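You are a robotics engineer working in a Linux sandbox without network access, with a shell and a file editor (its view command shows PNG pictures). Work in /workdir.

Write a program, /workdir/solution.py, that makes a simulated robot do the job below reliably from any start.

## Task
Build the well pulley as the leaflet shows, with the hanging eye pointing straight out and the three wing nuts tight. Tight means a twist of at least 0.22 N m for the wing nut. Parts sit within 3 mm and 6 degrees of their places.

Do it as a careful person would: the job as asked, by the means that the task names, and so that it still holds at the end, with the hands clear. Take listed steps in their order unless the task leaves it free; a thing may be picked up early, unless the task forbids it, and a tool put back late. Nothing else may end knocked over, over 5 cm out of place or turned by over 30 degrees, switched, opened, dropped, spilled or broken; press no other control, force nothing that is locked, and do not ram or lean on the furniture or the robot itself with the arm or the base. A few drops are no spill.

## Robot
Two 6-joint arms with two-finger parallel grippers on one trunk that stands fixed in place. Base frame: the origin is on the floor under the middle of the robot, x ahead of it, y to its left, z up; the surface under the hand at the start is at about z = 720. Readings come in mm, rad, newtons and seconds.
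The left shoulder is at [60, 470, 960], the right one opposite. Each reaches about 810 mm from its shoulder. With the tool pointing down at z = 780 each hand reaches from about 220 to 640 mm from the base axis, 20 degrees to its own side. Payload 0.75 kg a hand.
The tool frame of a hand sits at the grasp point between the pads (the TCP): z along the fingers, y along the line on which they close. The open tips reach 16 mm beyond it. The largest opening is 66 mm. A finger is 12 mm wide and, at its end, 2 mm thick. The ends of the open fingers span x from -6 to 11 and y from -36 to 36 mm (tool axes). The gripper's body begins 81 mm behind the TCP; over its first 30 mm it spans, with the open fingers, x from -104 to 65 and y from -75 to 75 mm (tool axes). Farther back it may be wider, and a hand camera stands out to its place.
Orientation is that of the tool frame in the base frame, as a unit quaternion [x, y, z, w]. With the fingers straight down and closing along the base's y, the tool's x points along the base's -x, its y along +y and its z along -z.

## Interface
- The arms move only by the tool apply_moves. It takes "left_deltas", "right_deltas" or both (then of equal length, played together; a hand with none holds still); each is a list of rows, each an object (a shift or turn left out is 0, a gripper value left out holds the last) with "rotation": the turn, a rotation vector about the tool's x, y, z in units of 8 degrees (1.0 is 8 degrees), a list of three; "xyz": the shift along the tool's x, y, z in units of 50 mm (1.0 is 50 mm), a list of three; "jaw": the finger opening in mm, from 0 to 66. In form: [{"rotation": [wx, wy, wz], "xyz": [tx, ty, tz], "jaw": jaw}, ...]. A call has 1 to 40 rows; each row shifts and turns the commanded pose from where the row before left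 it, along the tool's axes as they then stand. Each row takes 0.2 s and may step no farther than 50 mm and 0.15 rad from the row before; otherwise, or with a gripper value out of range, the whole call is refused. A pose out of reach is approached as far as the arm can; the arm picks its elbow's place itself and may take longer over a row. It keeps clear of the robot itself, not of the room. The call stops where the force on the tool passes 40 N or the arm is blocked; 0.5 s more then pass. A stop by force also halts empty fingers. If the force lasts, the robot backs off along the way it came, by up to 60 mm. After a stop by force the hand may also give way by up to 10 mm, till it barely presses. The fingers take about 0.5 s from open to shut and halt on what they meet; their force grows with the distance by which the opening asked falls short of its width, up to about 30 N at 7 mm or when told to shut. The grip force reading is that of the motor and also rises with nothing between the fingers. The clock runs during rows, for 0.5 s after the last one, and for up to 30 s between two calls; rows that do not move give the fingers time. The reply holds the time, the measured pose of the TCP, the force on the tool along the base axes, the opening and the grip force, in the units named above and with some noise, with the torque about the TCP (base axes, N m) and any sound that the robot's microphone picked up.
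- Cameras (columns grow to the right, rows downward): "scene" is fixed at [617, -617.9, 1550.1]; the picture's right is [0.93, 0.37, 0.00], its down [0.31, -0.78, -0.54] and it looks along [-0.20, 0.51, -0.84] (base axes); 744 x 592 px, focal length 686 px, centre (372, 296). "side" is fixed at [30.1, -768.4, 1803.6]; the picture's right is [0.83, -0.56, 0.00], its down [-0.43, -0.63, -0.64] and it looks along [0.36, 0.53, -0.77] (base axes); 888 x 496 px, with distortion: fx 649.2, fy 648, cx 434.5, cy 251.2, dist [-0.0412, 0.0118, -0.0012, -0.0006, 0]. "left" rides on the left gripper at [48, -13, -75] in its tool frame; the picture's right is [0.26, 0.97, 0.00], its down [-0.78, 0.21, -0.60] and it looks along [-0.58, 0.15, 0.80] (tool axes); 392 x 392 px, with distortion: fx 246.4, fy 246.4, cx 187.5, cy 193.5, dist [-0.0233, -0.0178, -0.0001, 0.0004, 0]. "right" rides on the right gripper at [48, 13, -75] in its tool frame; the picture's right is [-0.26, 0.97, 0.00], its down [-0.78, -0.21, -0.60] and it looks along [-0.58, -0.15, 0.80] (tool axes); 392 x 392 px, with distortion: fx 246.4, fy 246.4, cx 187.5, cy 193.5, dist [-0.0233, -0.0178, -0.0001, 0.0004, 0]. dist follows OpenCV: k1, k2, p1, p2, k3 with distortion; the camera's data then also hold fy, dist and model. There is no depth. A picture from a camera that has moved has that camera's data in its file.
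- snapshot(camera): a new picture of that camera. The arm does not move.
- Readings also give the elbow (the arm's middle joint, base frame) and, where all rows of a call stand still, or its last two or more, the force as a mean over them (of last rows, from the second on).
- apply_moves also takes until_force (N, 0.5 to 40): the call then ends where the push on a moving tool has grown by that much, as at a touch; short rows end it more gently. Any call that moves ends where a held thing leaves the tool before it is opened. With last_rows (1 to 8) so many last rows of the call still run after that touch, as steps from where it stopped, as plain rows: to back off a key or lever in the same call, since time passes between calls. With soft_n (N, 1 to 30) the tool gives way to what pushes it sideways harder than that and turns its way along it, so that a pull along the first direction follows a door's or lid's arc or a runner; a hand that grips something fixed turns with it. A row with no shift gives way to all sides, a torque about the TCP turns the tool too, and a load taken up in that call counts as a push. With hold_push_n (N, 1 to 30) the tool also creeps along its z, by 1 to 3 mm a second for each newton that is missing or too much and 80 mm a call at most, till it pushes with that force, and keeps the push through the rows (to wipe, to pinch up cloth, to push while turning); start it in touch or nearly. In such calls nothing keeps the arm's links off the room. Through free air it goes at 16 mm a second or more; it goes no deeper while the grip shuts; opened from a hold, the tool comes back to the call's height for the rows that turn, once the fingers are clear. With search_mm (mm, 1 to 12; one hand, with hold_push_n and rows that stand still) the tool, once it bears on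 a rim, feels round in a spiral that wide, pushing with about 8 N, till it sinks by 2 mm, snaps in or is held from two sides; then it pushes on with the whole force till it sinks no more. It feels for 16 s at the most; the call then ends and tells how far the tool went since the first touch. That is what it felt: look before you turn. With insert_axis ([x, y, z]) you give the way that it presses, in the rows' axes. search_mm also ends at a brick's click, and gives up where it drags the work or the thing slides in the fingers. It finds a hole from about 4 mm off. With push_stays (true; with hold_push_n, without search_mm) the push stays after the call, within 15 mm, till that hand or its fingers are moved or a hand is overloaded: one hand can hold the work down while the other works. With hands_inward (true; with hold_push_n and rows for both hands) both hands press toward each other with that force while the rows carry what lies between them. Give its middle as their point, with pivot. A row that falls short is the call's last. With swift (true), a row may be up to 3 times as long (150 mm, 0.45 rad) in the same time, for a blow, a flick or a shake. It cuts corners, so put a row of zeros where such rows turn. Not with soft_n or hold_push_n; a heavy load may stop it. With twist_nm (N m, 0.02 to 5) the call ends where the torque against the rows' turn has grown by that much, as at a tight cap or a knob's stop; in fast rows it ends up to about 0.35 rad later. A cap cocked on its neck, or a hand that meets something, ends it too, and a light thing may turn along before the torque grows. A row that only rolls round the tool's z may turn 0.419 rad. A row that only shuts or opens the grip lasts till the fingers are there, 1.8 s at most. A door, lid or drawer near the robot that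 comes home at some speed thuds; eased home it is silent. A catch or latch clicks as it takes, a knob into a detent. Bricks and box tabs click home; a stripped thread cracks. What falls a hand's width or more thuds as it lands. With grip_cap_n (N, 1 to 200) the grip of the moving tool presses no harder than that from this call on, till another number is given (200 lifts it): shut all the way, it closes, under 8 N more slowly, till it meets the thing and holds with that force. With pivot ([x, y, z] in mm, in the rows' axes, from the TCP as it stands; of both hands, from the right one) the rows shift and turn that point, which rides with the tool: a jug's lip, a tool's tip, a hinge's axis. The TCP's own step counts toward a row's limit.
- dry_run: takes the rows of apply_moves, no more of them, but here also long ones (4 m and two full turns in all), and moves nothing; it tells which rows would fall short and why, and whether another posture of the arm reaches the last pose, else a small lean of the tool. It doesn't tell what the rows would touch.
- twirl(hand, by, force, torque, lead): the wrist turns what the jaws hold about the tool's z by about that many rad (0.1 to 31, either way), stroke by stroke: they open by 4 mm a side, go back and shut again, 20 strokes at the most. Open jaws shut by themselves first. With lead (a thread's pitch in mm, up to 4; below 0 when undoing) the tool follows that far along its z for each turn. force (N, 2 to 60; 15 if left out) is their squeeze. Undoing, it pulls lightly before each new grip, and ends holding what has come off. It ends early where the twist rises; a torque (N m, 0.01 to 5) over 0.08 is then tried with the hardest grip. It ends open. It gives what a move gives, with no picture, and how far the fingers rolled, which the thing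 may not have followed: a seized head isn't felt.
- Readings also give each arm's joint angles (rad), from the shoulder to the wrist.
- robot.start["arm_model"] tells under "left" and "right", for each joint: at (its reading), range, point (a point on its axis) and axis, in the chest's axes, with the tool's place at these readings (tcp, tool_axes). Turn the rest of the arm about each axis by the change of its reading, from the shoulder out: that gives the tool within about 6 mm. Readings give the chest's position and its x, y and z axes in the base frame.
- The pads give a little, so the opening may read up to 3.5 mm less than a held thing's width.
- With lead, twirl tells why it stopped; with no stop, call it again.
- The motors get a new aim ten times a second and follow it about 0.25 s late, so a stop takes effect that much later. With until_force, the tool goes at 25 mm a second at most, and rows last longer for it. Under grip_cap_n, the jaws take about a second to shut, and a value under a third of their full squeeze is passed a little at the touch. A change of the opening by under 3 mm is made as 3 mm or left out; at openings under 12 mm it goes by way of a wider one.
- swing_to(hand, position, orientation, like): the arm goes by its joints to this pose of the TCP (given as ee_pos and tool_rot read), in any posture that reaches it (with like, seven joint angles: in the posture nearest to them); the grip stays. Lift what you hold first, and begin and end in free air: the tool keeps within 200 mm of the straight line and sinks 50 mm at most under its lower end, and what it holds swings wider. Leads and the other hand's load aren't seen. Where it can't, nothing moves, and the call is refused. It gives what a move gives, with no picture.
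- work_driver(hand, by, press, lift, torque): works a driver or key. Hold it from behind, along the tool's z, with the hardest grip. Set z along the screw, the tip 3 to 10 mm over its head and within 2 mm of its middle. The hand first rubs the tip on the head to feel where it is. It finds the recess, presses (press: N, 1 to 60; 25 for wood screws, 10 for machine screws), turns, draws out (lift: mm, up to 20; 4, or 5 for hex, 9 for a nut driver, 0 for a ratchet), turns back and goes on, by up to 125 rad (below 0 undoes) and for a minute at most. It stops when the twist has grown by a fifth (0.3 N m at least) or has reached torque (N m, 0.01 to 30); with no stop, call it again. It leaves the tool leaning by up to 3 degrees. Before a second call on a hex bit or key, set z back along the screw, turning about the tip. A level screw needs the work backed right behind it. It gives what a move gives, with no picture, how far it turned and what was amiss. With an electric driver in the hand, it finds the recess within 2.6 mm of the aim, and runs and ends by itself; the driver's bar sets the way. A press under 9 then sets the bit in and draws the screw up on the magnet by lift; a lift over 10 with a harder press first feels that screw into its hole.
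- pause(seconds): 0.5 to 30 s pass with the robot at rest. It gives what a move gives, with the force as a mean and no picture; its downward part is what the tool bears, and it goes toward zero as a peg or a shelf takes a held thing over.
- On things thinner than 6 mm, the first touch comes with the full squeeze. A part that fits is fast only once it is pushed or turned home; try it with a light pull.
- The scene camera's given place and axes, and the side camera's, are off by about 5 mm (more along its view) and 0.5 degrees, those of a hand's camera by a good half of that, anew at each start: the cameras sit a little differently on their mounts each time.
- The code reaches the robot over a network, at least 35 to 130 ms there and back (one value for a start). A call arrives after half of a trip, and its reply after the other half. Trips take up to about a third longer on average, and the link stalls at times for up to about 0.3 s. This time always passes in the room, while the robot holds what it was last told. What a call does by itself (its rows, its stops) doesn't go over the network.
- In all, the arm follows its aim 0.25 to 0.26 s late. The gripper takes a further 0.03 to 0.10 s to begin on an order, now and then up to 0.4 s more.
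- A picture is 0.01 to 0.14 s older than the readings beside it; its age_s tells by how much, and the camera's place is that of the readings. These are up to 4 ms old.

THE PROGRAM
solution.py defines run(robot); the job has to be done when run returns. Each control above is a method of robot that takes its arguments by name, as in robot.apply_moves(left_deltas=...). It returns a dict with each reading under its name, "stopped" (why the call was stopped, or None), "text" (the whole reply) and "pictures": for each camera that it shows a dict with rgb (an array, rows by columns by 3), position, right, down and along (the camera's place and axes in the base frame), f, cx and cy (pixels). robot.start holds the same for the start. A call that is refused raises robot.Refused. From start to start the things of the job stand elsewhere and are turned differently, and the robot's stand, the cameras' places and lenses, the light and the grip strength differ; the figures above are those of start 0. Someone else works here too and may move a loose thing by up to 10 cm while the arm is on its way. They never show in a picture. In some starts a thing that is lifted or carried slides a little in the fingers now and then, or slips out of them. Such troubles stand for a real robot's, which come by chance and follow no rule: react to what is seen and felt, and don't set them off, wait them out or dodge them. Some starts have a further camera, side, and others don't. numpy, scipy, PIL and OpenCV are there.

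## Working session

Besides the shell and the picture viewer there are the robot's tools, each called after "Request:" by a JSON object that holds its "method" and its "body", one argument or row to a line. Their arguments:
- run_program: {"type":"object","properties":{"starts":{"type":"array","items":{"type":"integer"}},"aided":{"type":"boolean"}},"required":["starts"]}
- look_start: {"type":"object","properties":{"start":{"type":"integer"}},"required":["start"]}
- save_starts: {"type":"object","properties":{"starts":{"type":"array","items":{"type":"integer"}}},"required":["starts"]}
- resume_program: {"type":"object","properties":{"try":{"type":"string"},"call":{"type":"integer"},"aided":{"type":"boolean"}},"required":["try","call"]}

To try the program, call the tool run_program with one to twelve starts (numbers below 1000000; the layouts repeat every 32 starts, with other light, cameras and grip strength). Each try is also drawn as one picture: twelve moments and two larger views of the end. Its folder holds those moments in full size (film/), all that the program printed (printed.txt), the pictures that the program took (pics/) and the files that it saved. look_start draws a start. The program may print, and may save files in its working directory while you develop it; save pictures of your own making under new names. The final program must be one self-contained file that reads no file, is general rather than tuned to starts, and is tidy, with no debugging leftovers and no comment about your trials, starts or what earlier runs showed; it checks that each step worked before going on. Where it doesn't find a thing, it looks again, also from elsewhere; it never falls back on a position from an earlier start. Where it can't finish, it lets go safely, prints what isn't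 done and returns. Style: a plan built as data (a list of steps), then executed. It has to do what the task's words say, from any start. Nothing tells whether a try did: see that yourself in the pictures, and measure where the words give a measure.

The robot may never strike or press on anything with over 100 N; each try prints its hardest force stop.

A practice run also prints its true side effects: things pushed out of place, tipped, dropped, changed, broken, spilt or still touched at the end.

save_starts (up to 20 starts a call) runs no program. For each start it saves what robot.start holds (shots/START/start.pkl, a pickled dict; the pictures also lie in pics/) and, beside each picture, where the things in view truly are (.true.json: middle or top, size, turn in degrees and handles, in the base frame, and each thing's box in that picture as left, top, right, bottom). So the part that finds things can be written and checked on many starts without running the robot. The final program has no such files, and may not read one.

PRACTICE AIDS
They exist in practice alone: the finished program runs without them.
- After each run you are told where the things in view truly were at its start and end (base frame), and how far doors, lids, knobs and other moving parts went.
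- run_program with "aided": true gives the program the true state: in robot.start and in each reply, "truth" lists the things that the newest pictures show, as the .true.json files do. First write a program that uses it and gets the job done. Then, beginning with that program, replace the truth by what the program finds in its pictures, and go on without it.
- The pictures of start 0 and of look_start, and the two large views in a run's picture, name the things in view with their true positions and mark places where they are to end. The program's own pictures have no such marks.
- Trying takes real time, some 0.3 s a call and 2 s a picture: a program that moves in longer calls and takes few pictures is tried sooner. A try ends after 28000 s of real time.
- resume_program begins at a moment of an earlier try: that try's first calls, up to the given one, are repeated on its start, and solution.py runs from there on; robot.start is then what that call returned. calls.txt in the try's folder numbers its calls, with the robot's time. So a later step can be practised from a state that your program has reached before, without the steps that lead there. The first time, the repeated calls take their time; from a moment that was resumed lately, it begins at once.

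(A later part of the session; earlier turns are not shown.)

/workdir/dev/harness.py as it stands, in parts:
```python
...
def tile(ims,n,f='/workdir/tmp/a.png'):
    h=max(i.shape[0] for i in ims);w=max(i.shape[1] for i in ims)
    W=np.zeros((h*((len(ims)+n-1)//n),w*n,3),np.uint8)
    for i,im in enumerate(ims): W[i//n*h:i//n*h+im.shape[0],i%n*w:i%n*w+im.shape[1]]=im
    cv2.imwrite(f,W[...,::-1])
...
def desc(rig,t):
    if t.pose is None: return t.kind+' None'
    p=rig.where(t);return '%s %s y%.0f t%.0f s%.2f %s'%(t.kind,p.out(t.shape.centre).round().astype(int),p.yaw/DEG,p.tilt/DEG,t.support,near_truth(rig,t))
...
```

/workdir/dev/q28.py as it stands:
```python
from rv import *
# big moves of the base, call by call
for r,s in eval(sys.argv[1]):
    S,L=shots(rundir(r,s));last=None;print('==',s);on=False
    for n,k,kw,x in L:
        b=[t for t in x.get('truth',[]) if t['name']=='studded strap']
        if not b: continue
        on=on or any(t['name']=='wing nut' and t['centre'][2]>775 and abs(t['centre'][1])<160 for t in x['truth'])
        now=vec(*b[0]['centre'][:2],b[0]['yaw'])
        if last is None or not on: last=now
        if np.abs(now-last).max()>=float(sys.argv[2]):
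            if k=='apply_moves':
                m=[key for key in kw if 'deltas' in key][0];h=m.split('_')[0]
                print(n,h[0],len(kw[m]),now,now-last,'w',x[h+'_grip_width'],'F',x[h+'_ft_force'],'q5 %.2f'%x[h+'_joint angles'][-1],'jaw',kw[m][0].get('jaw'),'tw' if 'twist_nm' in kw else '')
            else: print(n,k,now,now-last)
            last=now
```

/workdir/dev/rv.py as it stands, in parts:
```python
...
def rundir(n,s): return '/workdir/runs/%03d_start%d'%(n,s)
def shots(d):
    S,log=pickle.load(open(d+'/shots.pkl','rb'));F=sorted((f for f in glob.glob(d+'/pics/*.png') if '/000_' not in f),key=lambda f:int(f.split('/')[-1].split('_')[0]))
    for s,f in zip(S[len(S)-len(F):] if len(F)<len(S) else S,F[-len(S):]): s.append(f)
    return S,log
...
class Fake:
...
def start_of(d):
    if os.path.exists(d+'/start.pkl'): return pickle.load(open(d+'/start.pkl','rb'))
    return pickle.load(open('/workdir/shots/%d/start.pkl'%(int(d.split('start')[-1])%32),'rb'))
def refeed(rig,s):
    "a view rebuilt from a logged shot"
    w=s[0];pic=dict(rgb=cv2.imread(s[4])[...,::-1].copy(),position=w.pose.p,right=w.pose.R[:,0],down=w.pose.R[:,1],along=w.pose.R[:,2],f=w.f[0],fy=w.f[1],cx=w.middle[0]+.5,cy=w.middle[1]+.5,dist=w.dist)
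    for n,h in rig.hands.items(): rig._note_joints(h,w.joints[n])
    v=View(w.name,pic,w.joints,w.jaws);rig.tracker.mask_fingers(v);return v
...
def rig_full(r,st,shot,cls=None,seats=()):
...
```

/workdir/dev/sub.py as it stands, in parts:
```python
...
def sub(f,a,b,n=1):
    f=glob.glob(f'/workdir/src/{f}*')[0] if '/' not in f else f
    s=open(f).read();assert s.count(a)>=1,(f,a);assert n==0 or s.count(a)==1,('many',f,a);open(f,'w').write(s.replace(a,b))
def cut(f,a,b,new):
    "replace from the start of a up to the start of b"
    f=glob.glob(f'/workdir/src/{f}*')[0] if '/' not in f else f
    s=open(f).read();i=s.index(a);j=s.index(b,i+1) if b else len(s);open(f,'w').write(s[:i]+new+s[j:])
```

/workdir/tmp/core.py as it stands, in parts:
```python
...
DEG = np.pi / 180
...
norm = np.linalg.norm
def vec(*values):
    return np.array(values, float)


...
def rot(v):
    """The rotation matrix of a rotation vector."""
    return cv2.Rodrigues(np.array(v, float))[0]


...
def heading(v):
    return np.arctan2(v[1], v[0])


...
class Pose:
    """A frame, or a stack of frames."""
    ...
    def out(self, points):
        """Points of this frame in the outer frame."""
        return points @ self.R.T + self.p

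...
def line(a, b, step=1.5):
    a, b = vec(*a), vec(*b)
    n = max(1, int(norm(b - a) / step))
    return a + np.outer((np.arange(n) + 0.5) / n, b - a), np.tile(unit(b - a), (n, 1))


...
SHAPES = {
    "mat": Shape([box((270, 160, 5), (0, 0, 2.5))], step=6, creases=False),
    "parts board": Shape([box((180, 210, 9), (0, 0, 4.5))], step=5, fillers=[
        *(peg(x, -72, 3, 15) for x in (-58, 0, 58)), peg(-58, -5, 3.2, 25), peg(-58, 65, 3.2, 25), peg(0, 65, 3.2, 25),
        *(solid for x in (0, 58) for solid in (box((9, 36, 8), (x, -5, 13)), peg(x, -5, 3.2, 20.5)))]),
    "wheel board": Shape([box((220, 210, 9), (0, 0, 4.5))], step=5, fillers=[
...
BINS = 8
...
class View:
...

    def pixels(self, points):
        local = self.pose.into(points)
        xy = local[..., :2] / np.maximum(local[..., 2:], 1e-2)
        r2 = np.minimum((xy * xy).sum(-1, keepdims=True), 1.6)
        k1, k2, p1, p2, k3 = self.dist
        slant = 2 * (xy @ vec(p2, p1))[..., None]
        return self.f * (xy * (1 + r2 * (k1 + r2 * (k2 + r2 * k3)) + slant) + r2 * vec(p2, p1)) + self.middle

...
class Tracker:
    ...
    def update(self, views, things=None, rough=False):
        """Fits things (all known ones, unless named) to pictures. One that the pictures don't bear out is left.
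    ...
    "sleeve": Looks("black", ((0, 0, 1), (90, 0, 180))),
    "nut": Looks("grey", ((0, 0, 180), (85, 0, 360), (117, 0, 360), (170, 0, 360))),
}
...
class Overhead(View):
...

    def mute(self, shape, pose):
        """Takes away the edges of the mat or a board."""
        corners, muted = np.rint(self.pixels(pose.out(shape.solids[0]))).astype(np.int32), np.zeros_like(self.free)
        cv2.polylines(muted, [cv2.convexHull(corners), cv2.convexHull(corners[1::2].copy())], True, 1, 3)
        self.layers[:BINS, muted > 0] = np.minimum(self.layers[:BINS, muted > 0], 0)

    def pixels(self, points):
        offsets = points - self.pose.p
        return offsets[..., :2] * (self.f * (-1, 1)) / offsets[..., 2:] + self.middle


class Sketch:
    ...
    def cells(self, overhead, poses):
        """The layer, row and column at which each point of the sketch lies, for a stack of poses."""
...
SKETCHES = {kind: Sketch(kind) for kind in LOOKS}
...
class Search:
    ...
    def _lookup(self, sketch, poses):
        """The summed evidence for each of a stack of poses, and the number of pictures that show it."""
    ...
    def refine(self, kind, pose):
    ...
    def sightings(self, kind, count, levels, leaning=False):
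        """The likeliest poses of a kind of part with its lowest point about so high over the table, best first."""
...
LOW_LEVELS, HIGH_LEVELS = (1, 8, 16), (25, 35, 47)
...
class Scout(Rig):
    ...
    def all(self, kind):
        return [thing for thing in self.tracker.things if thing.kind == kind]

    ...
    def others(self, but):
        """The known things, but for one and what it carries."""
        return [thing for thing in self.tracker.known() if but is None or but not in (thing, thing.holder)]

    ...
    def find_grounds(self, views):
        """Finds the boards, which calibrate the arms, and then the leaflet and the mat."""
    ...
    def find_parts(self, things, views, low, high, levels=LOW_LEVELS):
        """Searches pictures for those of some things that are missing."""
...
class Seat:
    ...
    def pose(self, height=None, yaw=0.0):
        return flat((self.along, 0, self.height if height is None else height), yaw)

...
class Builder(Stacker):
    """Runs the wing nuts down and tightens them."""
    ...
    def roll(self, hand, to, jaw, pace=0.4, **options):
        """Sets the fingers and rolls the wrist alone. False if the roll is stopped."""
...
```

View /workdir/tmp/a.png

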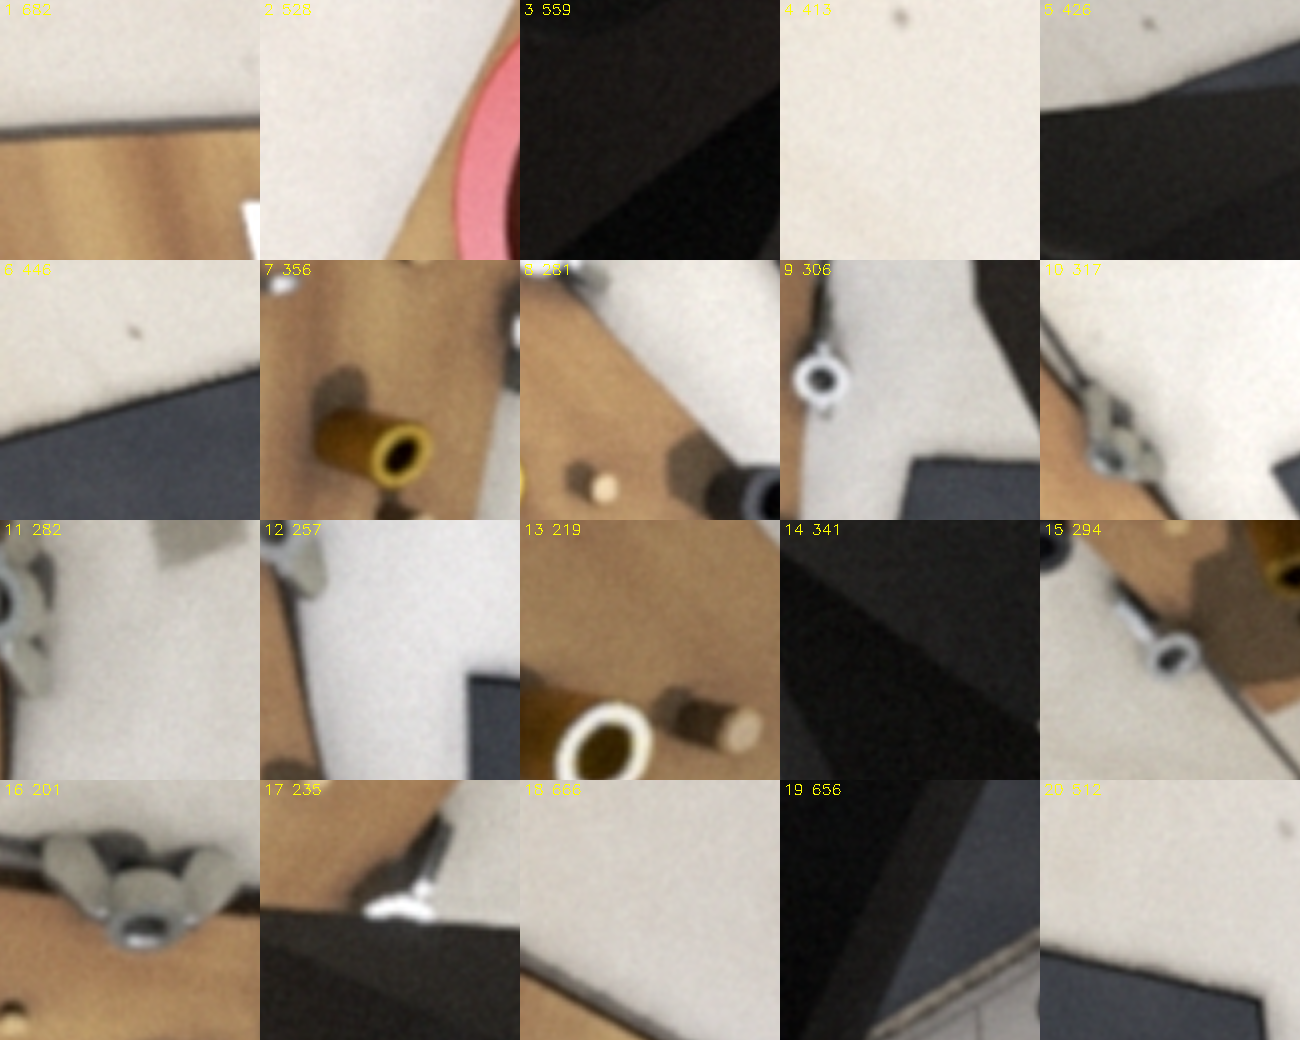

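```bash
cd /workdir/dev; cat ../src/p*.py > ../tmp/core.py; cat > q34.py <<'E'
from rv import *
import time
def test(r,st,idx,at,P,drop='nut'):
    rig,S,L=rig_full(r,st,at)
    views=[refeed(rig,S[i-1]) for i in idx]
    for t in rig.all(drop):
        if t.pose is not None and norm(t.pose.out(t.shape.centre)-P)<15: t.pose=None
    for t in rig.tracker.things: print('  ',desc(rig,t)) if t.kind=='nut' else 0
    rig.tracker.update(views)
    c=rig.parts_board.pose.p
    t0=time.time()
    search=rig.search(views,c-165,c+165,1.5)
    for s in search.sightings('nut',8,LOW_LEVELS): print(s.pose.out(SHAPES['nut'].centre).round(),'y%.0f t%.0f'%(s.pose.yaw/DEG,s.pose.tilt/DEG),round(s.merit,3))
    print(time.time()-t0)
    return rig,views,search
if __name__=='__main__':
    P=vec(399,-197,730)
    rig,views,search=test(26,101,range(7,18),18,P)
    for tilt in (163,-163):
        R=rot(Z*-172*DEG)@rot(X*tilt*DEG);pose=Pose(P-R@SHAPES['nut'].centre,R)
        s=search.refine('nut',pose);print('true',tilt,s.pose.out(SHAPES['nut'].centre).round(),'y%.0f t%.0f'%(s.pose.yaw/DEG,s.pose.tilt/DEG),round(s.merit,3),search._lookup(SKETCHES['nut'],s.pose[None]))
    ims=[]
    for o in search.overheads:
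        u=o.pixels(P).astype(int);w=np.s_[u[1]-25:u[1]+25,u[0]-25:u[0]+25]
        if o.weight[w].mean()>.1:
            a=cv2.resize(o.rgb[w],None,fx=4,fy=4,interpolation=0)
            b=cv2.resize(np.clip(o.layers[:BINS].max(0)[w].astype(int)*2+80,0,255).astype(np.uint8),None,fx=4,fy=4,interpolation=0)
            c=cv2.resize(np.clip(o.layers[-1][w].astype(int)*2+128,0,255).astype(np.uint8),None,fx=4,fy=4,interpolation=0)
            ims.append(np.vstack([a,np.dstack([b]*3),np.dstack([c]*3)]))
    tile(ims,6)
E
python3 q34.py
```

```text
   nut [ 395 -349  739] y96 t0 s0.00 
   nut [ 390 -289  739] y95 t0 s0.00 
   nut None
[ 296. -450.  747.] y87 t17 0.068
[ 443. -304.  749.] y-177 t91 0.056
[ 294. -307.  728.] y94 t5 0.05
[ 451. -352.  737.] y123 t87 0.04
[ 544. -184.  727.] y172 t174 0.038
[ 354. -360.  748.] y96 t10 0.037
[ 460. -182.  731.] y173 t170 0.036
[ 490. -185.  732.] y-178 t160 0.03
5.518986940383911
true 163 [ 400. -197.  723.] y-165 t157 -0.128 (array([-0.8]), array([5.]))
true -163 [ 397. -200.  726.] y-163 t177 -0.134 (array([-0.8]), array([4.9]))
```

View /workdir/tmp/a.png

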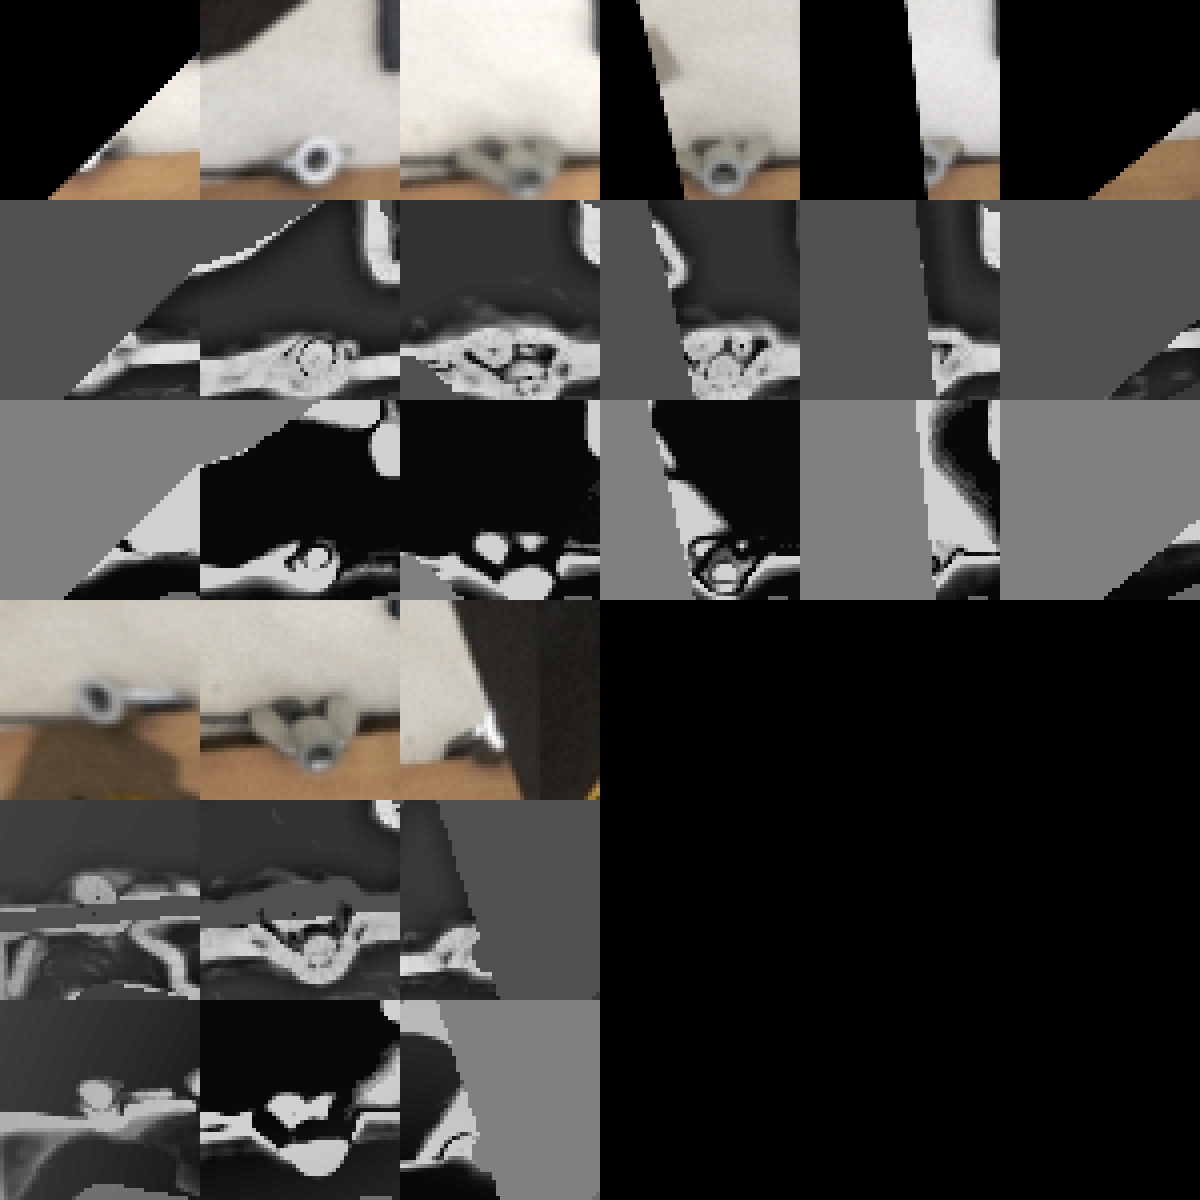

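```bash
cd /workdir/dev; cat > q34.py <<'E'
from rv import *
import time
def surveyed(r,st,verbose=True):
    d=rundir(r,st);S,L=shots(d);rig=Builder(Fake(start_of(d)))
    views=[refeed(rig,s) for s in S[:12]];rig.find_grounds(views)
    for home,kinds in HOMES.items():
        centre=rig.all(home)[0].pose.p;near=list(views)
        if home=='parts board':
            for s in S[12:17]:
                v=refeed(rig,s);rig.tracker.update([v],rig.others(None));near.append(v)
        rig.tracker.update(views,[])
        rig.find_parts([t for t in rig.tracker.things if t.kind in kinds],near,centre-(165,165,0),centre+(165,165,0))
    return rig,near,S,L
def layers(search,P,layer=-1):
    ims=[]
    for o in search.overheads:
        u=o.pixels(P).astype(int);w=np.s_[u[1]-22:u[1]+22,u[0]-22:u[0]+22]
        if o.weight[w].mean()>.1:
            a=cv2.resize(o.rgb[w],None,fx=4,fy=4,interpolation=0)
            b=cv2.resize(np.clip(o.layers[:BINS].max(0)[w].astype(int)*2+80,0,255).astype(np.uint8),None,fx=4,fy=4,interpolation=0)
            c=cv2.resize(np.clip(o.layers[layer][w].astype(int)*2+128,0,255).astype(np.uint8),None,fx=4,fy=4,interpolation=0)
            ims.append(np.vstack([a,np.dstack([b]*3),np.dstack([c]*3)]))
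    tile(ims,8)
if __name__=='__main__':
    P=vec(399,-197,730)
    rig,views,S,L=surveyed(26,101);c=rig.parts_board.pose.p
    search=rig.search(views,c-165,c+165,1.5)
    for s in search.sightings('nut',8,LOW_LEVELS): print(s.pose.out(SHAPES['nut'].centre).round(),'y%.0f t%.0f'%(s.pose.yaw/DEG,s.pose.tilt/DEG),round(s.merit,3))
    for tilt in (163,-163):
        R=rot(Z*-172*DEG)@rot(X*tilt*DEG);pose=Pose(P-R@SHAPES['nut'].centre,R)
        s=search.refine('nut',pose);print('true',tilt,s.pose.out(SHAPES['nut'].centre).round(),'y%.0f t%.0f'%(s.pose.yaw/DEG,s.pose.tilt/DEG),round(s.merit,3),search._lookup(SKETCHES['nut'],s.pose[None]))
        for o in search.overheads:
            l,r_,c_=SKETCHES['nut'].cells(o,s.pose[None]);e=o.layers[l,r_,c_][0]
            if o.weight[r_,c_].mean()>.1: print('   w%.2f edge %.0f tint %.0f'%(o.weight[r_,c_].mean(),e[:56].mean(),e[56:].mean()))
    layers(search,P)
E
python3 q34.py
```

```text
[ 451. -291.  735.] y158 t84 0.065
[ 310. -450.  737.] y120 t171 0.057
[ 461. -337.  732.] y0 t79 0.055
[ 298. -195.  733.] y90 t8 0.052
[ 294. -303.  728.] y99 t9 0.033
[ 297. -167.  737.] y93 t176 0.029
[ 296. -335.  729.] y89 t178 0.018
[ 587. -200.  729.] y173 t174 0.015
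true 163 [ 399. -197.  730.] y-168 t154 0.052 (array([0.3]), array([5.3]))
   w0.18 edge 4 tint -2
   w1.00 edge 11 tint 29
   w1.00 edge 2 tint 8
   w0.75 edge 2 tint -15
   w0.32 edge 4 tint 5
   w0.72 edge 9 tint 15
   w0.98 edge -7 tint -3
   w0.33 edge 3 tint 10
true -163 [ 399. -200.  730.] y177 t168 0.023 (array([0.2]), array([5.5]))
   w0.29 edge -2 tint -17
   w0.21 edge -2 tint 0
   w1.00 edge 12 tint 30
   w1.00 edge 0 tint 29
   w0.75 edge 3 tint 1
   w0.28 edge -1 tint 1
   w0.72 edge -5 tint -1
   w0.97 edge -3 tint 2
   w0.33 edge 1 tint 4
```

View /workdir/tmp/a.png

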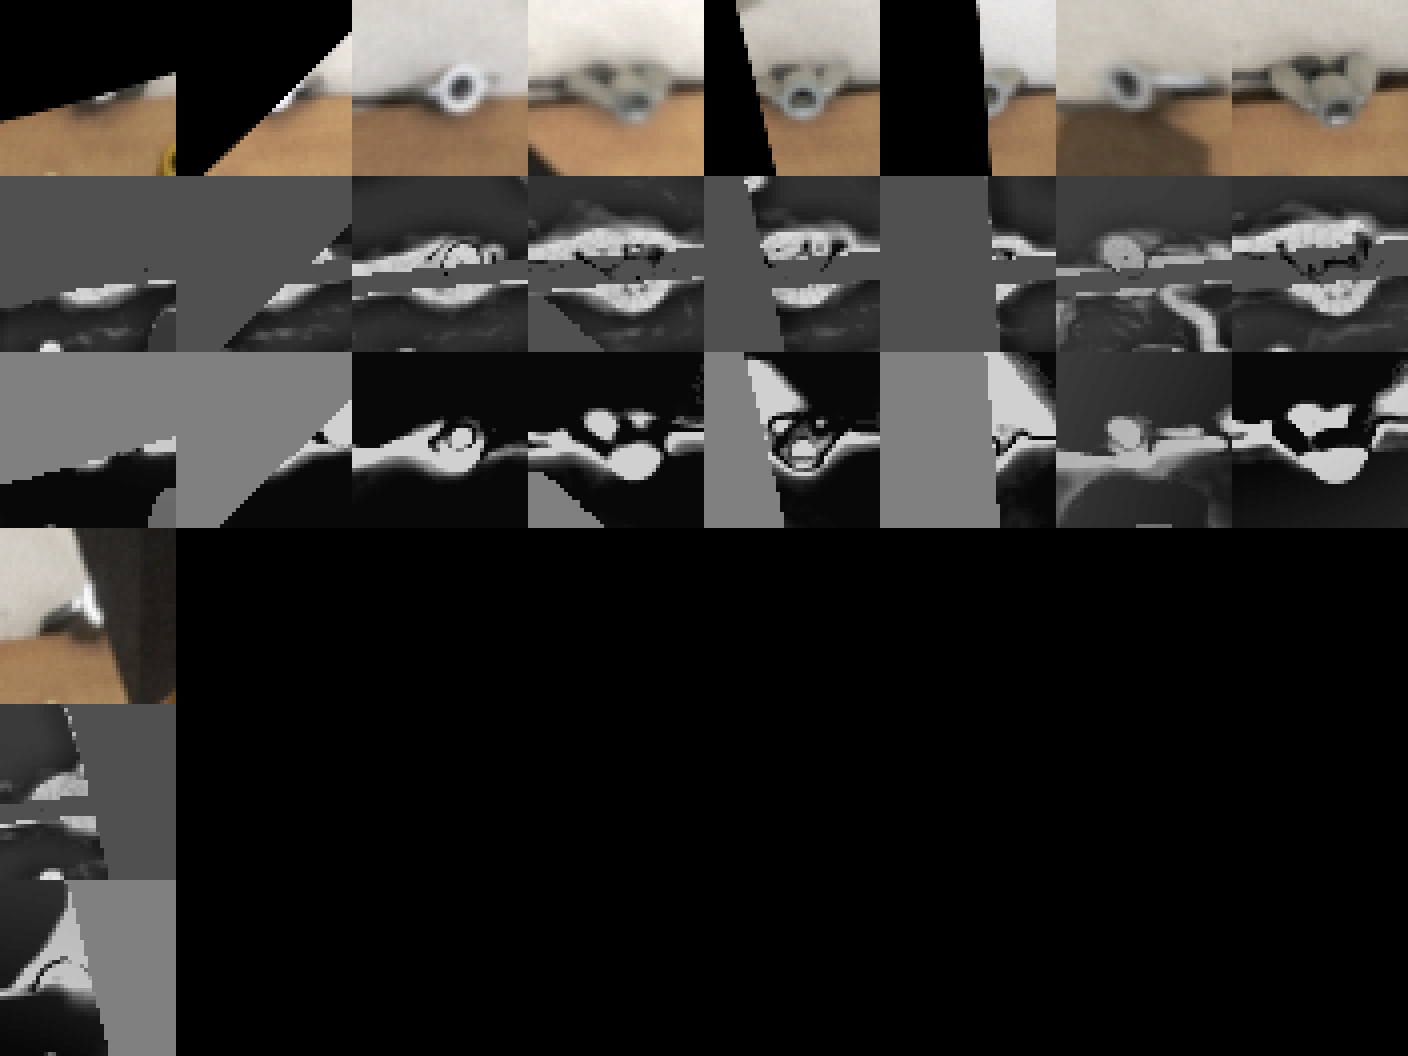

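```bash
cd /workdir/dev; cp -r ../src ../tmp/src_026; cat > e1.py <<'E'
from sub import *
cut('p6','    def mute(self','    def pixels(self, points):\n        offsets','''    def mute(self, shape, pose):
        """Takes away the edges of the mat or a board, but not those that cross them."""
        corners = np.rint(self.pixels(pose.out(shape.solids[0]))).astype(np.int32)
        for outline in (cv2.convexHull(corners)[:, 0], cv2.convexHull(corners[1::2].copy())[:, 0]):
            for a, b in zip(outline, np.roll(outline, 1, 0)):
                band = cv2.line(np.zeros_like(self.free), a.tolist(), b.tolist(), 1, 3) > 0
                own = np.cos(np.arange(BINS) * np.pi / BINS - heading(b - a) - np.pi / 2) ** 4
                edges = self.layers[:BINS, band]
                self.layers[:BINS, band] = np.minimum(edges, np.maximum(edges - np.outer(own, 100 * self.weight[band]), 0))

''')
sub('p6','(117, 0, 360), (170, 0, 360))','(117, 0, 360), (148, 0, 360), (175, 0, 180))')
E
python3 e1.py; cat ../src/p*.py > ../tmp/core.py; python3 q34.py
```

```text
[ 451. -291.  735.] y158 t84 0.065
[ 399. -196.  729.] y-169 t156 0.051
[ 309. -450.  737.] y120 t170 0.05
[ 611. -377.  731.] y87 t139 0.049
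[ 612. -440.  731.] y85 t139 0.043
[ 295. -304.  731.] y95 t164 0.04
[ 612. -424.  730.] y86 t139 0.037
[ 613. -301.  729.] y91 t144 0.032
true 163 [ 400. -196.  729.] y-174 t155 0.05 (array([0.3]), array([5.4]))
   w0.15 edge 5 tint -2
   w0.13 edge 1 tint 2
   w1.00 edge 16 tint 28
   w1.00 edge 4 tint -24
   w0.78 edge 2 tint -23
   w0.32 edge 5 tint -1
   w0.73 edge 5 tint 22
   w0.98 edge 4 tint -22
   w0.34 edge 5 tint 10
true -163 [ 399. -200.  730.] y175 t168 0.032 (array([0.2]), array([5.6]))
   w0.31 edge -2 tint -19
   w0.24 edge -4 tint -2
   w1.00 edge 14 tint 35
   w1.00 edge 2 tint 29
   w0.76 edge 5 tint 7
   w0.28 edge 0 tint -1
   w0.72 edge -7 tint -1
   w0.97 edge -4 tint 9
   w0.32 edge 1 tint 4
```

```bash
cd /workdir/dev; cat q24.py; python3 q24.py "((26,151),(26,121),(26,96))" | cut -c1-330
```

```text
from rv import *
import sys
R=eval(sys.argv[1])
for r,s in R:
    S,L=shots(rundir(r,s));seq=[];T={}
    print('==',s)
    for n,k,kw,x in L:
        if k!='apply_moves': continue
        m=[key for key in kw if 'deltas' in key][0];h=m.split('_')[0]
        tr=x.get('truth',[]);b=[t for t in tr if t['name']=='studded strap'];top=[t for t in tr if t['name']=='drilled strap' and t['centre'][2]<770 and abs(t['centre'][1])<150]
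        if 12<x[h+'_grip_width']<22 and x[h+'_finger_force']>8 and top and b:
            p=vec(*x[h+'_ee_pos']);nut=min((t for t in tr if t['name']=='wing nut'),key=lambda t:norm(vec(*t['centre'])-p),default=None)
            if not nut: continue
            Rm=quaternion_matrix(x[h+'_tool_rot'])
            if not seq: b0=b[0]['yaw'];n0=nut['yaw']-b0;head='%s n%d along %.0f t%.0f'%(h[0],n,(vec(*nut['centre'])-b[0]['centre'])@level(b0*DEG),between(Rm[:,2],-Z)/DEG)
            seq.append('%.0f/%.0f/%.0f/%.0f'%(-100*vec(*x[h+'_wrist_torque'])@Rm[:,2],x[h+'_ft_force'][2],-wrap(nut['yaw']-b[0]['yaw']-n0,360),b0-b[0]['yaw']))
        elif seq: print(head,' '.join(seq));seq=[]
== 151
r n721 along 74 t1 1/-1/-0/0 4/0/-0/0 3/2/-0/0 12/5/-0/0 5/6/-0/0 14/5/-0/0 14/6/-0/0 10/7/-0/0 19/10/-0/0 10/12/1/-1 13/16/1/-1 15/18/1/-1 20/14/1/-1 24/14/3/-1 25/15/6/-1 31/11/8/-1 30/11/10/-1 38/10/12/-1 40/12/14/-1 39/12/15/-1 40/12/16/0 36/14/18/0 37/14/19/1 26/12/20/3 21/14/20/6 29/8/21/9 33/10/21/12 28/10/21/14 23/11/21/
r n832 along 74 t1 -2/-0/-0/0 -4/3/-0/0 -3/6/-0/0 -1/10/-0/0 3/13/-0/0 0/16/-0/0 9/22/-0/0 36/22/-0/0 56/18/1/0 9/6/-0/1
r n1106 along 0 t13 -8/3/-0/0 -1/2/-0/0 -4/6/-0/0 -10/9/-0/0 -7/12/-0/0 -8/19/-0/0 -2/12/-1/0 -1/19/1/0 2/14/4/0 8/14/7/0 10/15/10/0 5/12/13/0 8/13/16/0 18/13/19/0 9/12/22/0 12/12/26/0 13/11/29/0 19/12/31/1 19/10/34/1 24/11/36/1 21/12/39/1 21/9/42/1 6/4/42/1
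r n1184 along 0 t13 -2/-1/-0/0 1/0/-0/0 -0/0/-0/0 -1/2/-0/0 1/0/-0/0 -4/3/-1/0 -4/7/-1/0 -2/7/-1/0 -5/6/-1/0 -8/5/-1/0 -6/10/-1/0 -5/10/-1/0 11/15/-1/0 18/14/-1/0 32/12/-1/0 39/11/-0/0 36/10/-0/1 51/12/-0/1 29/8/1/4 39/8/1/5 32/6/1/7 52/14/2/7 44/8/2/8 15/-1/2/9
r n1923 along 83 t42 -2/0/-0/0 0/-5/-0/0 5/2/-80/0 3/-4/-80/0 1/2/-81/0 -2/3/-80/0 -1/2/-80/0 1/6/-81/0 -1/-4/-81/0 -4/-4/-80/0 2/-4/-81/0 -2/3/-80/0 -2/5/-81/0 -5/6/-81/0 -4/5/-81/0 -0/7/-81/0 -4/8/-81/0 2/-5/-81/0 -2/-5/-80/0 3/-5/-80/0 -1/2/-80/0 -2/1/-80/0 1/3/-80/0 2/3/-81/0 -2/4/-80/0 -5/5/-80/0 -7/7/-79/-1 -13/4/-79/-1 -1
== 121
r n913 along 75 t9 3/4/-0/0 7/9/-0/0 3/13/-0/0 5/12/-0/0 3/15/-0/0 9/17/-0/0 20/14/3/0 16/16/5/0 4/18/5/0 11/17/7/0 17/11/9/0 20/14/12/0 20/11/16/0 24/15/19/0 22/10/22/0 34/11/25/0 33/11/27/0 32/10/29/0 21/10/32/0 34/12/35/0 40/16/36/0 27/10/40/0 38/11/42/0 43/10/44/0 45/11/46/0 16/2/46/0
l n1099 along 0 t12 3/-2/-0/0 1/-1/-0/0 -3/-0/-1/1 0/-0/-0/1 -4/-1/-0/2 -4/1/-1/3 0/0/-0/3 -1/2/-0/3 -0/3/-0/3 -2/8/-0/3 -2/9/-0/3 1/10/-0/3 18/14/1/4 15/14/4/4 22/14/6/5 15/15/9/5 25/9/12/5 19/12/15/5 22/6/18/5 28/8/21/5 27/9/22/6 32/12/23/7 31/10/24/7 26/12/25/7 29/18/25/7 1/-1/25/8
l n1177 along 0 t15 8/2/-0/0 5/6/-0/0 9/8/-0/0 4/12/-0/0 6/17/-0/0 30/13/-0/2 28/13/2/2 32/14/3/2 41/13/3/2 29/14/4/2 25/8/4/2 29/14/5/2 32/8/5/2 37/10/6/2 6/-4/6/3
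== 96
r n933 along 74 t8 -0/1/-0/0 -1/1/-0/0 -3/4/-0/0 6/8/-0/0 7/11/-0/0 6/15/-0/0 0/18/-0/-1 15/17/1/-1 20/18/3/-1 29/16/6/-1 25/13/7/-1 28/15/10/-1 26/14/10/-1 25/13/11/-1 30/16/12/-1 39/15/13/-1 41/18/15/-1 7/2/15/-1
r n1145 along 0 t12 -1/-0/-0/0 3/2/-0/0 5/7/-0/0 11/13/-0/0 10/14/-0/0 10/14/1/0 2/16/1/0 7/16/1/0 3/17/1/0 6/19/3/0 18/14/6/0 7/17/9/0 16/20/13/0 16/18/16/0 21/16/19/0 19/16/22/0 23/16/24/0 18/17/26/0 24/16/27/0 24/19/30/0 25/15/31/0 30/16/34/0 28/16/36/0 31/17/40/0 31/16/41/0 32/14/43/0 33/9/46/0 35/12/48/0 7/4/48/0
l n1486 along -73 t6 0/8/-0/0 2/6/-0/0 4/8/-0/0 2/11/-1/1 4/14/-1/1 9/15/-0/1 5/17/-0/1 3/19/1/1 11/20/4/1 11/17/7/1 9/18/10/1 14/21/13/2 18/20/16/2 11/16/19/2 12/20/23/2 18/17/26/2 14/16/30/2 12/17/33/2 18/17/36/2 9/17/40/2 12/17/44/2 8/18/47/2 15/20/50/2 17/18/53/2 16/17/57/2 13/17/60/2 18/16/64/2 17/16/67/2 16/16/70/2 18/17/7
l n1554 along -74 t7 25/5/-0/0
l n1573 along -75 t6 0/-2/-0/0 -5/0/-0/0 -0/0/-0/0 -4/0/-1/1 -8/0/-0/1 -8/6/-0/1 -12/4/-0/1 -7/11/-0/1 -10/9/-1/2 -13/12/-1/2 -12/12/-1/2 -12/12/-0/2 6/12/-0/3 20/16/-0/3 21/9/-0/3 5/13/3/3 6/10/7/3 2/10/10/3 8/9/13/3 4/12/17/3 12/19/20/3 15/13/22/4 18/12/25/4 12/12/28/4 13/13/31/4 19/13/34/4 23/11/37/4 21/12/40/4 18/10/43/4 25/
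l n1656 along -74 t9 8/-0/-0/0 3/0/-0/0 6/1/1/0 -1/-1/-0/1 0/1/-0/1 1/3/-0/1 1/7/1/1 -2/2/1/1 0/3/1/1 -1/6/-0/2 -3/8/1/2 0/10/-0/3 10/13/-0/4 24/6/1/4 20/12/2/4 19/8/2/4 22/9/3/4 24/15/4/4 28/11/7/4 40/10/10/4 38/11/11/5 37/16/13/5 40/10/16/5 38/10/18/5 38/12/20/5 42/12/22/5 46/16/24/5 43/12/25/6 13/-0/26/6
```

```bash
cd /workdir/dev; python3 q28.py "((26,121),(26,96),(26,140))" 4 | cut -c1-200; grep -v "lowered left -\?0\.[0-6]" ../runs/026_start121/log.txt | cut -c1-150 | awk -F'[][|]' '$2>1195' | head -50
```

```text
== 121
977 r 2 [516.  36. -97.] [4. 2. 0.] w 39.0 F [-3.5, -3.1, 7.5] q5 -2.82 jaw None 
1103 l 3 [ 520.   34. -101.] [ 4. -2. -4.] w 14.1 F [-1.3, 1.5, -0.6] q5 -0.84 jaw None 
1111 l 3 [ 524.   31. -103.] [ 4. -3. -2.] w 14.1 F [2.7, -3.0, 14.3] q5 -0.89 jaw None 
1123 l 3 [ 528.   29. -106.] [ 4. -2. -3.] w 14.8 F [4.7, 0.6, 17.7] q5 -1.65 jaw None 
1182 l 3 [ 532.   26. -109.] [ 4. -3. -3.] w 14.8 F [0.2, 0.1, 13.2] q5 1.65 jaw None 
== 96
1161 r 3 [508. -37. -92.] [ 4.  0. -1.] w 14.3 F [-16.2, -13.2, 15.8] q5 -0.30 jaw None 
1331 l 11 [509. -33. -93.] [ 1.  4. -1.] w 23.1 F [-1.2, -0.5, -1.1] q5 -1.93 jaw 23.0 tw
1338 l 11 [512. -30. -97.] [ 3.  3. -4.] w 23.1 F [-5.4, 3.6, -1.0] q5 -1.93 jaw 23.0 tw
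1339 l 11 [512. -21. -93.] [0. 9. 4.] w 53.7 F [2.9, -1.8, -0.6] q5 1.96 jaw 54.0 
1344 l 11 [510. -15. -87.] [-2.  6.  6.] w 53.7 F [-6.8, 5.9, -0.7] q5 1.96 jaw 54.0 
1350 l 11 [518. -16. -93.] [ 8. -1. -6.] w 22.8 F [11.1, -9.6, -1.3] q5 -1.93 jaw 23.0 tw
1351 l 11 [526.  -6. -72.] [ 8. 10. 21.] w 53.7 F [6.2, -5.2, 0.5] q5 1.96 jaw 54.0 
1435 l 34 [530.  -6. -75.] [ 4.  0. -3.] w 23.1 F [6.3, -6.9, 1.0] q5 -1.94 jaw 23.0 tw
1554 l 32 [524.  -6. -83.] [-6.  0. -8.] w 17.3 F [9.4, -7.6, 4.7] q5 0.71 jaw 23.0 tw
1585 l 3 [528. -10. -86.] [ 4. -4. -3.] w 13.9 F [-5.2, 5.8, 12.5] q5 1.03 jaw None 
1635 l 23 [527.  -8. -92.] [-1.  2. -6.] w 22.8 F [-9.7, 9.8, -0.6] q5 -0.38 jaw 23.0 tw
1668 l 3 [531. -11. -96.] [ 4. -3. -4.] w 13.9 F [4.7, -1.3, 13.2] q5 0.05 jaw None 
== 140
830 r 34 [460.  35. -90.] [0. 5. 0.] w 23.2 F [0.0, -0.7, 0.3] q5 1.94 jaw 23.0 tw
836 r 34 [462.  40. -88.] [2. 5. 2.] w 23.2 F [9.2, 10.0, -0.4] q5 1.94 jaw 23.0 tw
883 r 34 [462.  36. -87.] [ 0. -4.  1.] w 22.9 F [-3.9, -3.4, -0.2] q5 -0.36 jaw 23.0 tw
913 r 3 [466.  40. -85.] [4. 4. 2.] w 14.3 F [1.6, 0.4, 15.0] q5 -0.82 jaw None 
1197 l 3 [470.  39. -87.] [ 4. -1. -2.] w 14.6 F [-6.0, 7.0, 9.5] q5 -1.10 jaw None 
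1507 l 26 [464.  41. -95.] [-6.  2. -8.] w 19.2 F [4.3, -3.5, 1.3] q5 0.04 jaw 23.0 tw
1508 l 3 [460.  41. -98.] [-4.  0. -3.] w 53.9 F [2.8, -2.9, -0.5] q5 0.80 jaw 54.0 
1543 l 3 [ 463.   38. -102.] [ 3. -3. -4.] w 14.9 F [-8.4, 10.4, 10.6] q5 0.10 jaw None 
[1201|215]  inspect nut [ 448 -285  735] y-3 t118 s0.91 TRUE[ 448 -285  735] y-3 t117
[1201|215]  plan 24 0.1s None
[1201|215]  rearrange True
[1201|215]  plan 5880 0.6s right cost 6.38 w39 tilt 40 rise 2.8
[1201|215]  plan 1680 0.2s None
[1218|217]   lowered left 2.2 F10
[1223|219]  took w39.0 nut [ 452 -285  781] y-3 t116 s0.85 TRUE[ 452 -285  781] y-2 t116
[1235|220]  let go nut [ 555 -209  743] y179 t29 s0.85 TRUE[ 555 -208  744] y179 t31 F-3 handtilt 47
[1241|222]  inspect nut [ 556 -218  739] y-0 t0 s0.86 TRUE[ 555 -217  739] y180 t0
[1241|222]  plan 24 0.1s None
[1241|222]  rearrange False
[1241|222]  plan 5880 0.2s right cost 1.58 w39 tilt 0 rise 0.0
[1258|226]  took w39.0 nut [ 556 -217  784] y-1 t1 s0.88 TRUE[ 556 -217  784] y179 t0
[1268|227]   lowered left 1.8 F8
[1269|227]  let go nut [ 551 -269  739] y-90 t0 s0.86 TRUE[ 551 -268  739] y90 t0 F-2 handtilt 0
[1275|229]  inspect nut [ 551 -269  739] y90 t0 s0.90 TRUE[ 551 -268  739] y90 t0
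[1275|229]  plan 24 0.1s None
[1275|229]  rearrange False
[1275|229]  plan 5880 0.1s right cost 1.58 w39 tilt 0 rise 0.0
[1291|233]  took w39.0 nut [ 550 -270  783] y-90 t1 s0.89 TRUE[ 550 -269  782] y90 t0
[1300|234]   lowered left 2.0 F12
[1301|234]  let go nut [ 552 -209  739] y15 t0 s0.73 TRUE[ 552 -208  739] y-165 t0 F-4 handtilt 0
[1307|236]  inspect nut [ 553 -208  739] y15 t0 s0.83 TRUE[ 552 -208  739] y-165 t0
[1307|236]  plan 24 0.1s None
[1307|236]  plan 24 0.1s None
[1307|236]  DRAG
[1322|239]   lowered left 3.3 F7
[1324|239] TROUBLE  no grip takes the nut to its stud t1932 cpu99
[1324|239]  recover
[1336|243]  inspect nut [ 552 -209  739] y18 t0 s0.83 TRUE[ 552 -208  739] y-162 t0
[1336|243]  plan 24 0.1s None
[1336|243]  rearrange False
[1336|243]  plan 5880 0.2s right cost 1.58 w39 tilt 0 rise 0.0
[1349|247]  took w39.0 nut [ 555 -207  786] y18 t1 s0.71 TRUE[ 554 -206  786] y-162 t1
[1361|248]   lowered left 1.9 F12
[1362|248]  let go nut [ 552 -210  739] y15 t0 s0.73 TRUE[ 552 -208  739] y-165 t0 F-2 handtilt 0
[1368|250]  inspect nut [ 553 -209  739] y15 t0 s0.88 TRUE[ 552 -209  739] y-165 t0
[1368|250]  plan 24 0.1s None
[1368|250]  rearrange False
[1368|250]  plan 5880 0.2s right cost 1.58 w39 tilt 0 rise 0.0
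[1383|254]  took w39.0 nut [ 551 -210  782] y15 t0 s0.73 TRUE[ 551 -209  782] y-165 t0
[1391|255]   lowered left 2.2 F14
[1392|255]  let go nut [ 593 -309  742] y-90 t1 s0.87 TRUE[ 593 -308  742] y90 t0 F-2 handtilt 1
[1398|257]  inspect nut [ 594 -309  739] y90 t0 s0.89 TRUE[ 594 -308  739] y90 t0
[1398|257]  plan 24 0.1s None
[1398|257]  rearrange False
[1398|257]  plan 5880 0.1s right cost 1.58 w39 tilt 0 rise 0.0
[1417|261]  took w39.0 nut [ 595 -309  783] y-90 t0 s0.86 TRUE[ 595 -308  783] y90 t0
[1429|262]   lowered left 2.2 F6
[1430|262]  let go nut [ 589 -309  740] y-60 t0 s0.84 TRUE[ 589 -309  740] y120 t0 F-3 handtilt 1
```

```bash
cd /workdir/dev; for s in 103 140; do echo == $s; grep -v "lowered left -\?0\.[0-6]" ../runs/026_start$s/log.txt | cut -c1-150 | grep -B14 -A12 "no grip"; done
```

```text
== 103
[922|191]   roll 23 q5 0.60 T-0.01 w22.8 stopped in row 12 (right hand): the torque grew by the amount asked; the commanded pose is now the measured o
[924|192]   nut [-0.3 -0.  43.8] y-20 t0.1 s0.35 TRUE[488 -46 778] y-116 t0 q5 0.60 T-0.01 w22.8 s base y-112
[964|196]   nut [-0.3 -0.1 43.8] y-26 t0.1 s0.61 TRUE[490 -44 778] y-143 t0  base y-117
[964|196]   wrench tilt 6 15/0.02/3/15 15/0.04/6/15 15/0.08/9/15 15/0.05/13/15 14/0.09/11/15 14/0.15/14/15 14/0.15/14/15 14/0.18/19/15 17/0.32/18/15 2
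[965|197]  measure True [-0.3 -0.2 43.8] y-26 t0.1 s0.66 TRUE[490 -44 778] y-143 t0
[965|197] Done: tighten a wing nut over the wheel. t1429 cpu85
[969|199]  inspect nut [ 623 -291  733] y11 t131 s0.85 TRUE[ 622 -291  733] y12 t132
[969|199]  plan 24 0.1s None
[969|199]  rearrange True
[969|199]  plan 5208 0.1s None
[969|199]  plan 1488 0.1s None
[969|199]  plan 24 0.1s None
[969|199]  DRAG
[983|202]   lowered left 6.5 F9
[985|202] TROUBLE  no grip takes the nut to its stud t1463 cpu89
[985|202]  recover
[995|206]  inspect nut [ 630 -288  728] y-2 t91 s0.72 TRUE[ 629 -289  728] y-2 t90
[995|206]  plan 24 0.1s None
[995|206]  rearrange True
[995|206]  plan 5208 0.1s None
[995|206]  plan 1488 0.1s right cost 8.26 w9 tilt 6 rise 0.0
[1021|210]   hold moved 1.4 mm 6 deg s0.98 w11.0
[1021|210]  took w11.0 nut [ 628 -288  772] y-8 t90 s0.98 TRUE[ 628 -289  774] y-9 t88
[1031|211]   lowered left 1.7 F12
[1032|211]  let go nut [ 551 -369  737] y-165 t88 s1.00 TRUE[ 550 -370  739] y-166 t86 F-2 handtilt 18
[1038|213]  inspect nut [ 549 -366  736] y-169 t118 s0.85 TRUE[ 548 -366  735] y-169 t117
[1038|213]  plan 24 0.1s None
--
[1067|218]   lowered left 1.7 F8
[1068|218]  let go nut [ 469 -367  737] y-165 t88 s0.98 TRUE[ 469 -367  737] y-164 t90 F-4 handtilt 32
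[1074|220]  inspect nut [ 468 -362  736] y-164 t116 s0.88 TRUE[ 467 -363  735] y-164 t117
[1074|220]  plan 24 0.1s None
[1074|220]  rearrange True
[1074|220]  plan 5376 0.8s right cost 6.34 w39 tilt 38 rise 0.0
[1074|220]  plan 1536 0.3s right cost 6.32 w39 tilt 4 rise 0.3
[1095|224]  took w39.0 nut [ 467 -361  782] y-164 t116 s0.86 TRUE[ 467 -362  782] y-163 t117
[1107|225]  let go nut [ 471 -366  736] y180 t88 s0.92 TRUE[ 471 -366  737] y-180 t102 F-5 handtilt 33
[1113|227]  inspect nut [ 472 -363  736] y180 t118 s0.90 TRUE[ 472 -363  735] y180 t117
[1113|227]  plan 24 0.1s None
[1113|227]  plan 24 0.1s None
[1113|227]  DRAG
[1128|230]   lowered left 5.4 F10
[1130|230] TROUBLE  no grip takes the nut to its stud t1687 cpu106
[1130|230]  recover
[1140|234]  inspect nut [ 472 -362  735] y-180 t117 s0.90 TRUE[ 472 -363  735] y-179 t117
[1140|234]  plan 24 0.1s None
[1140|234]  rearrange True
[1140|234]  plan 5208 0.7s right cost 4.76 w39 tilt 39 rise 2.7
[1154|236]   lowered left 1.5 F9
[1159|238]  took w39.0 nut [ 475 -362  780] y1 t116 s0.90 TRUE[ 474 -362  780] y-179 t117
[1177|239]   lowered left 2.2 F10
[1178|239]  let go nut [ 557 -110  738] y0 t29 s0.76 TRUE[ 556 -111  738] y-180 t38 F-4 handtilt 49
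[1190|244]  inspect nut [ 557 -117  735] y2 t0 s0.84 TRUE[ 556 -118  735] y-178 t0
[1190|244]  plan 24 0.1s right cost 1.03 w39 tilt 30 rise 0.0
[1204|248]  took w39.0 nut [ 556 -118  778] y2 t0 s0.85 TRUE[ 555 -119  778] y-178 t0
== 140
[1157|221]   roll 23 q5 1.03 T0.00 w22.9 stopped in row 27 (left hand): the torque grew by the amount asked; the commanded pose is now the measured on
[1159|222]   nut [ 0.4  0.  43.9] y19 t0.2 s0.37 TRUE[467  41 778] y-57 t0 q5 1.03 T0.00 w22.9 st base y-85
[1206|226]   nut [ 0.5  0.  43.9] y-5 t0.2 s0.63 TRUE[470  40 778] y-95 t0  base y-89
[1206|226]   wrench tilt 3 -34/0.01/0/14 -34/0.01/0/14 -34/0.06/0/14 -34/0.05/0/14 -34/0.05/5/14 -34/0.08/7/14 -34/0.04/3/14 -34/0.01/9/14 -33/0.05/11
[1207|227]  measure True [ 0.3  0.3 44. ] y-5 t0.1 s0.75 TRUE[470  40 778] y-95 t0
[1207|227] Done: tighten a wing nut over the wheel. t1802 cpu105
[1213|229]  inspect nut [ 519 -286  728] y162 t90 s0.78 TRUE[ 520 -285  728] y162 t89
[1213|229]  plan 24 0.1s None
[1213|229]  rearrange True
[1213|229]  plan 6888 0.4s None
[1213|229]  plan 1968 0.3s None
[1213|229]  plan 24 0.1s None
[1213|229]  DRAG
[1229|232]   lowered left 5.4 F8
[1231|232] TROUBLE  no grip takes the nut to its stud t1852 cpu111
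[1231|232]  recover
[1243|236]  inspect nut [ 514 -303  730] y1 t0 s0.84 TRUE[ 515 -302  730] y-178 t0
[1243|236]  plan 24 0.1s right cost 2.16 w39 tilt 36 rise 0.0
[1258|240]  took w38.8 nut [ 514 -303  774] y2 t1 s0.85 TRUE[ 515 -303  774] y-178 t0
[1275|242]   lowered left 6.6 F8 [-2.6  2.3 55.6] y-135 t1.1 s0.86
[1291|244]   lowered left 5.8 F8 [-2.1  1.3 54.8] y-135 t0.9 s0.84
[1292|245]   hold moved 1.0 mm 5 deg s0.84 w38.8
[1309|246]   lowered left 5.5 F7 [-0.6  1.4 54.5] y-135 t0.5 s0.89
[1322|248]   lowered left 4.8 F8 [-1.1  1.  53.8] y-135 t0.5 s0.86
[1323|249]   hold moved 0.7 mm 6 deg s0.83 w38.8
[1335|250]   lowered left 1.8 F10 [ 0.7 -0.1 50.8] y-136 t1.1 s0.87
[1336|251]  let go nut [467 114 786] y136 t2 s0.83 TRUE[468 114 786] y-44 t0 F10 handtilt 51
```

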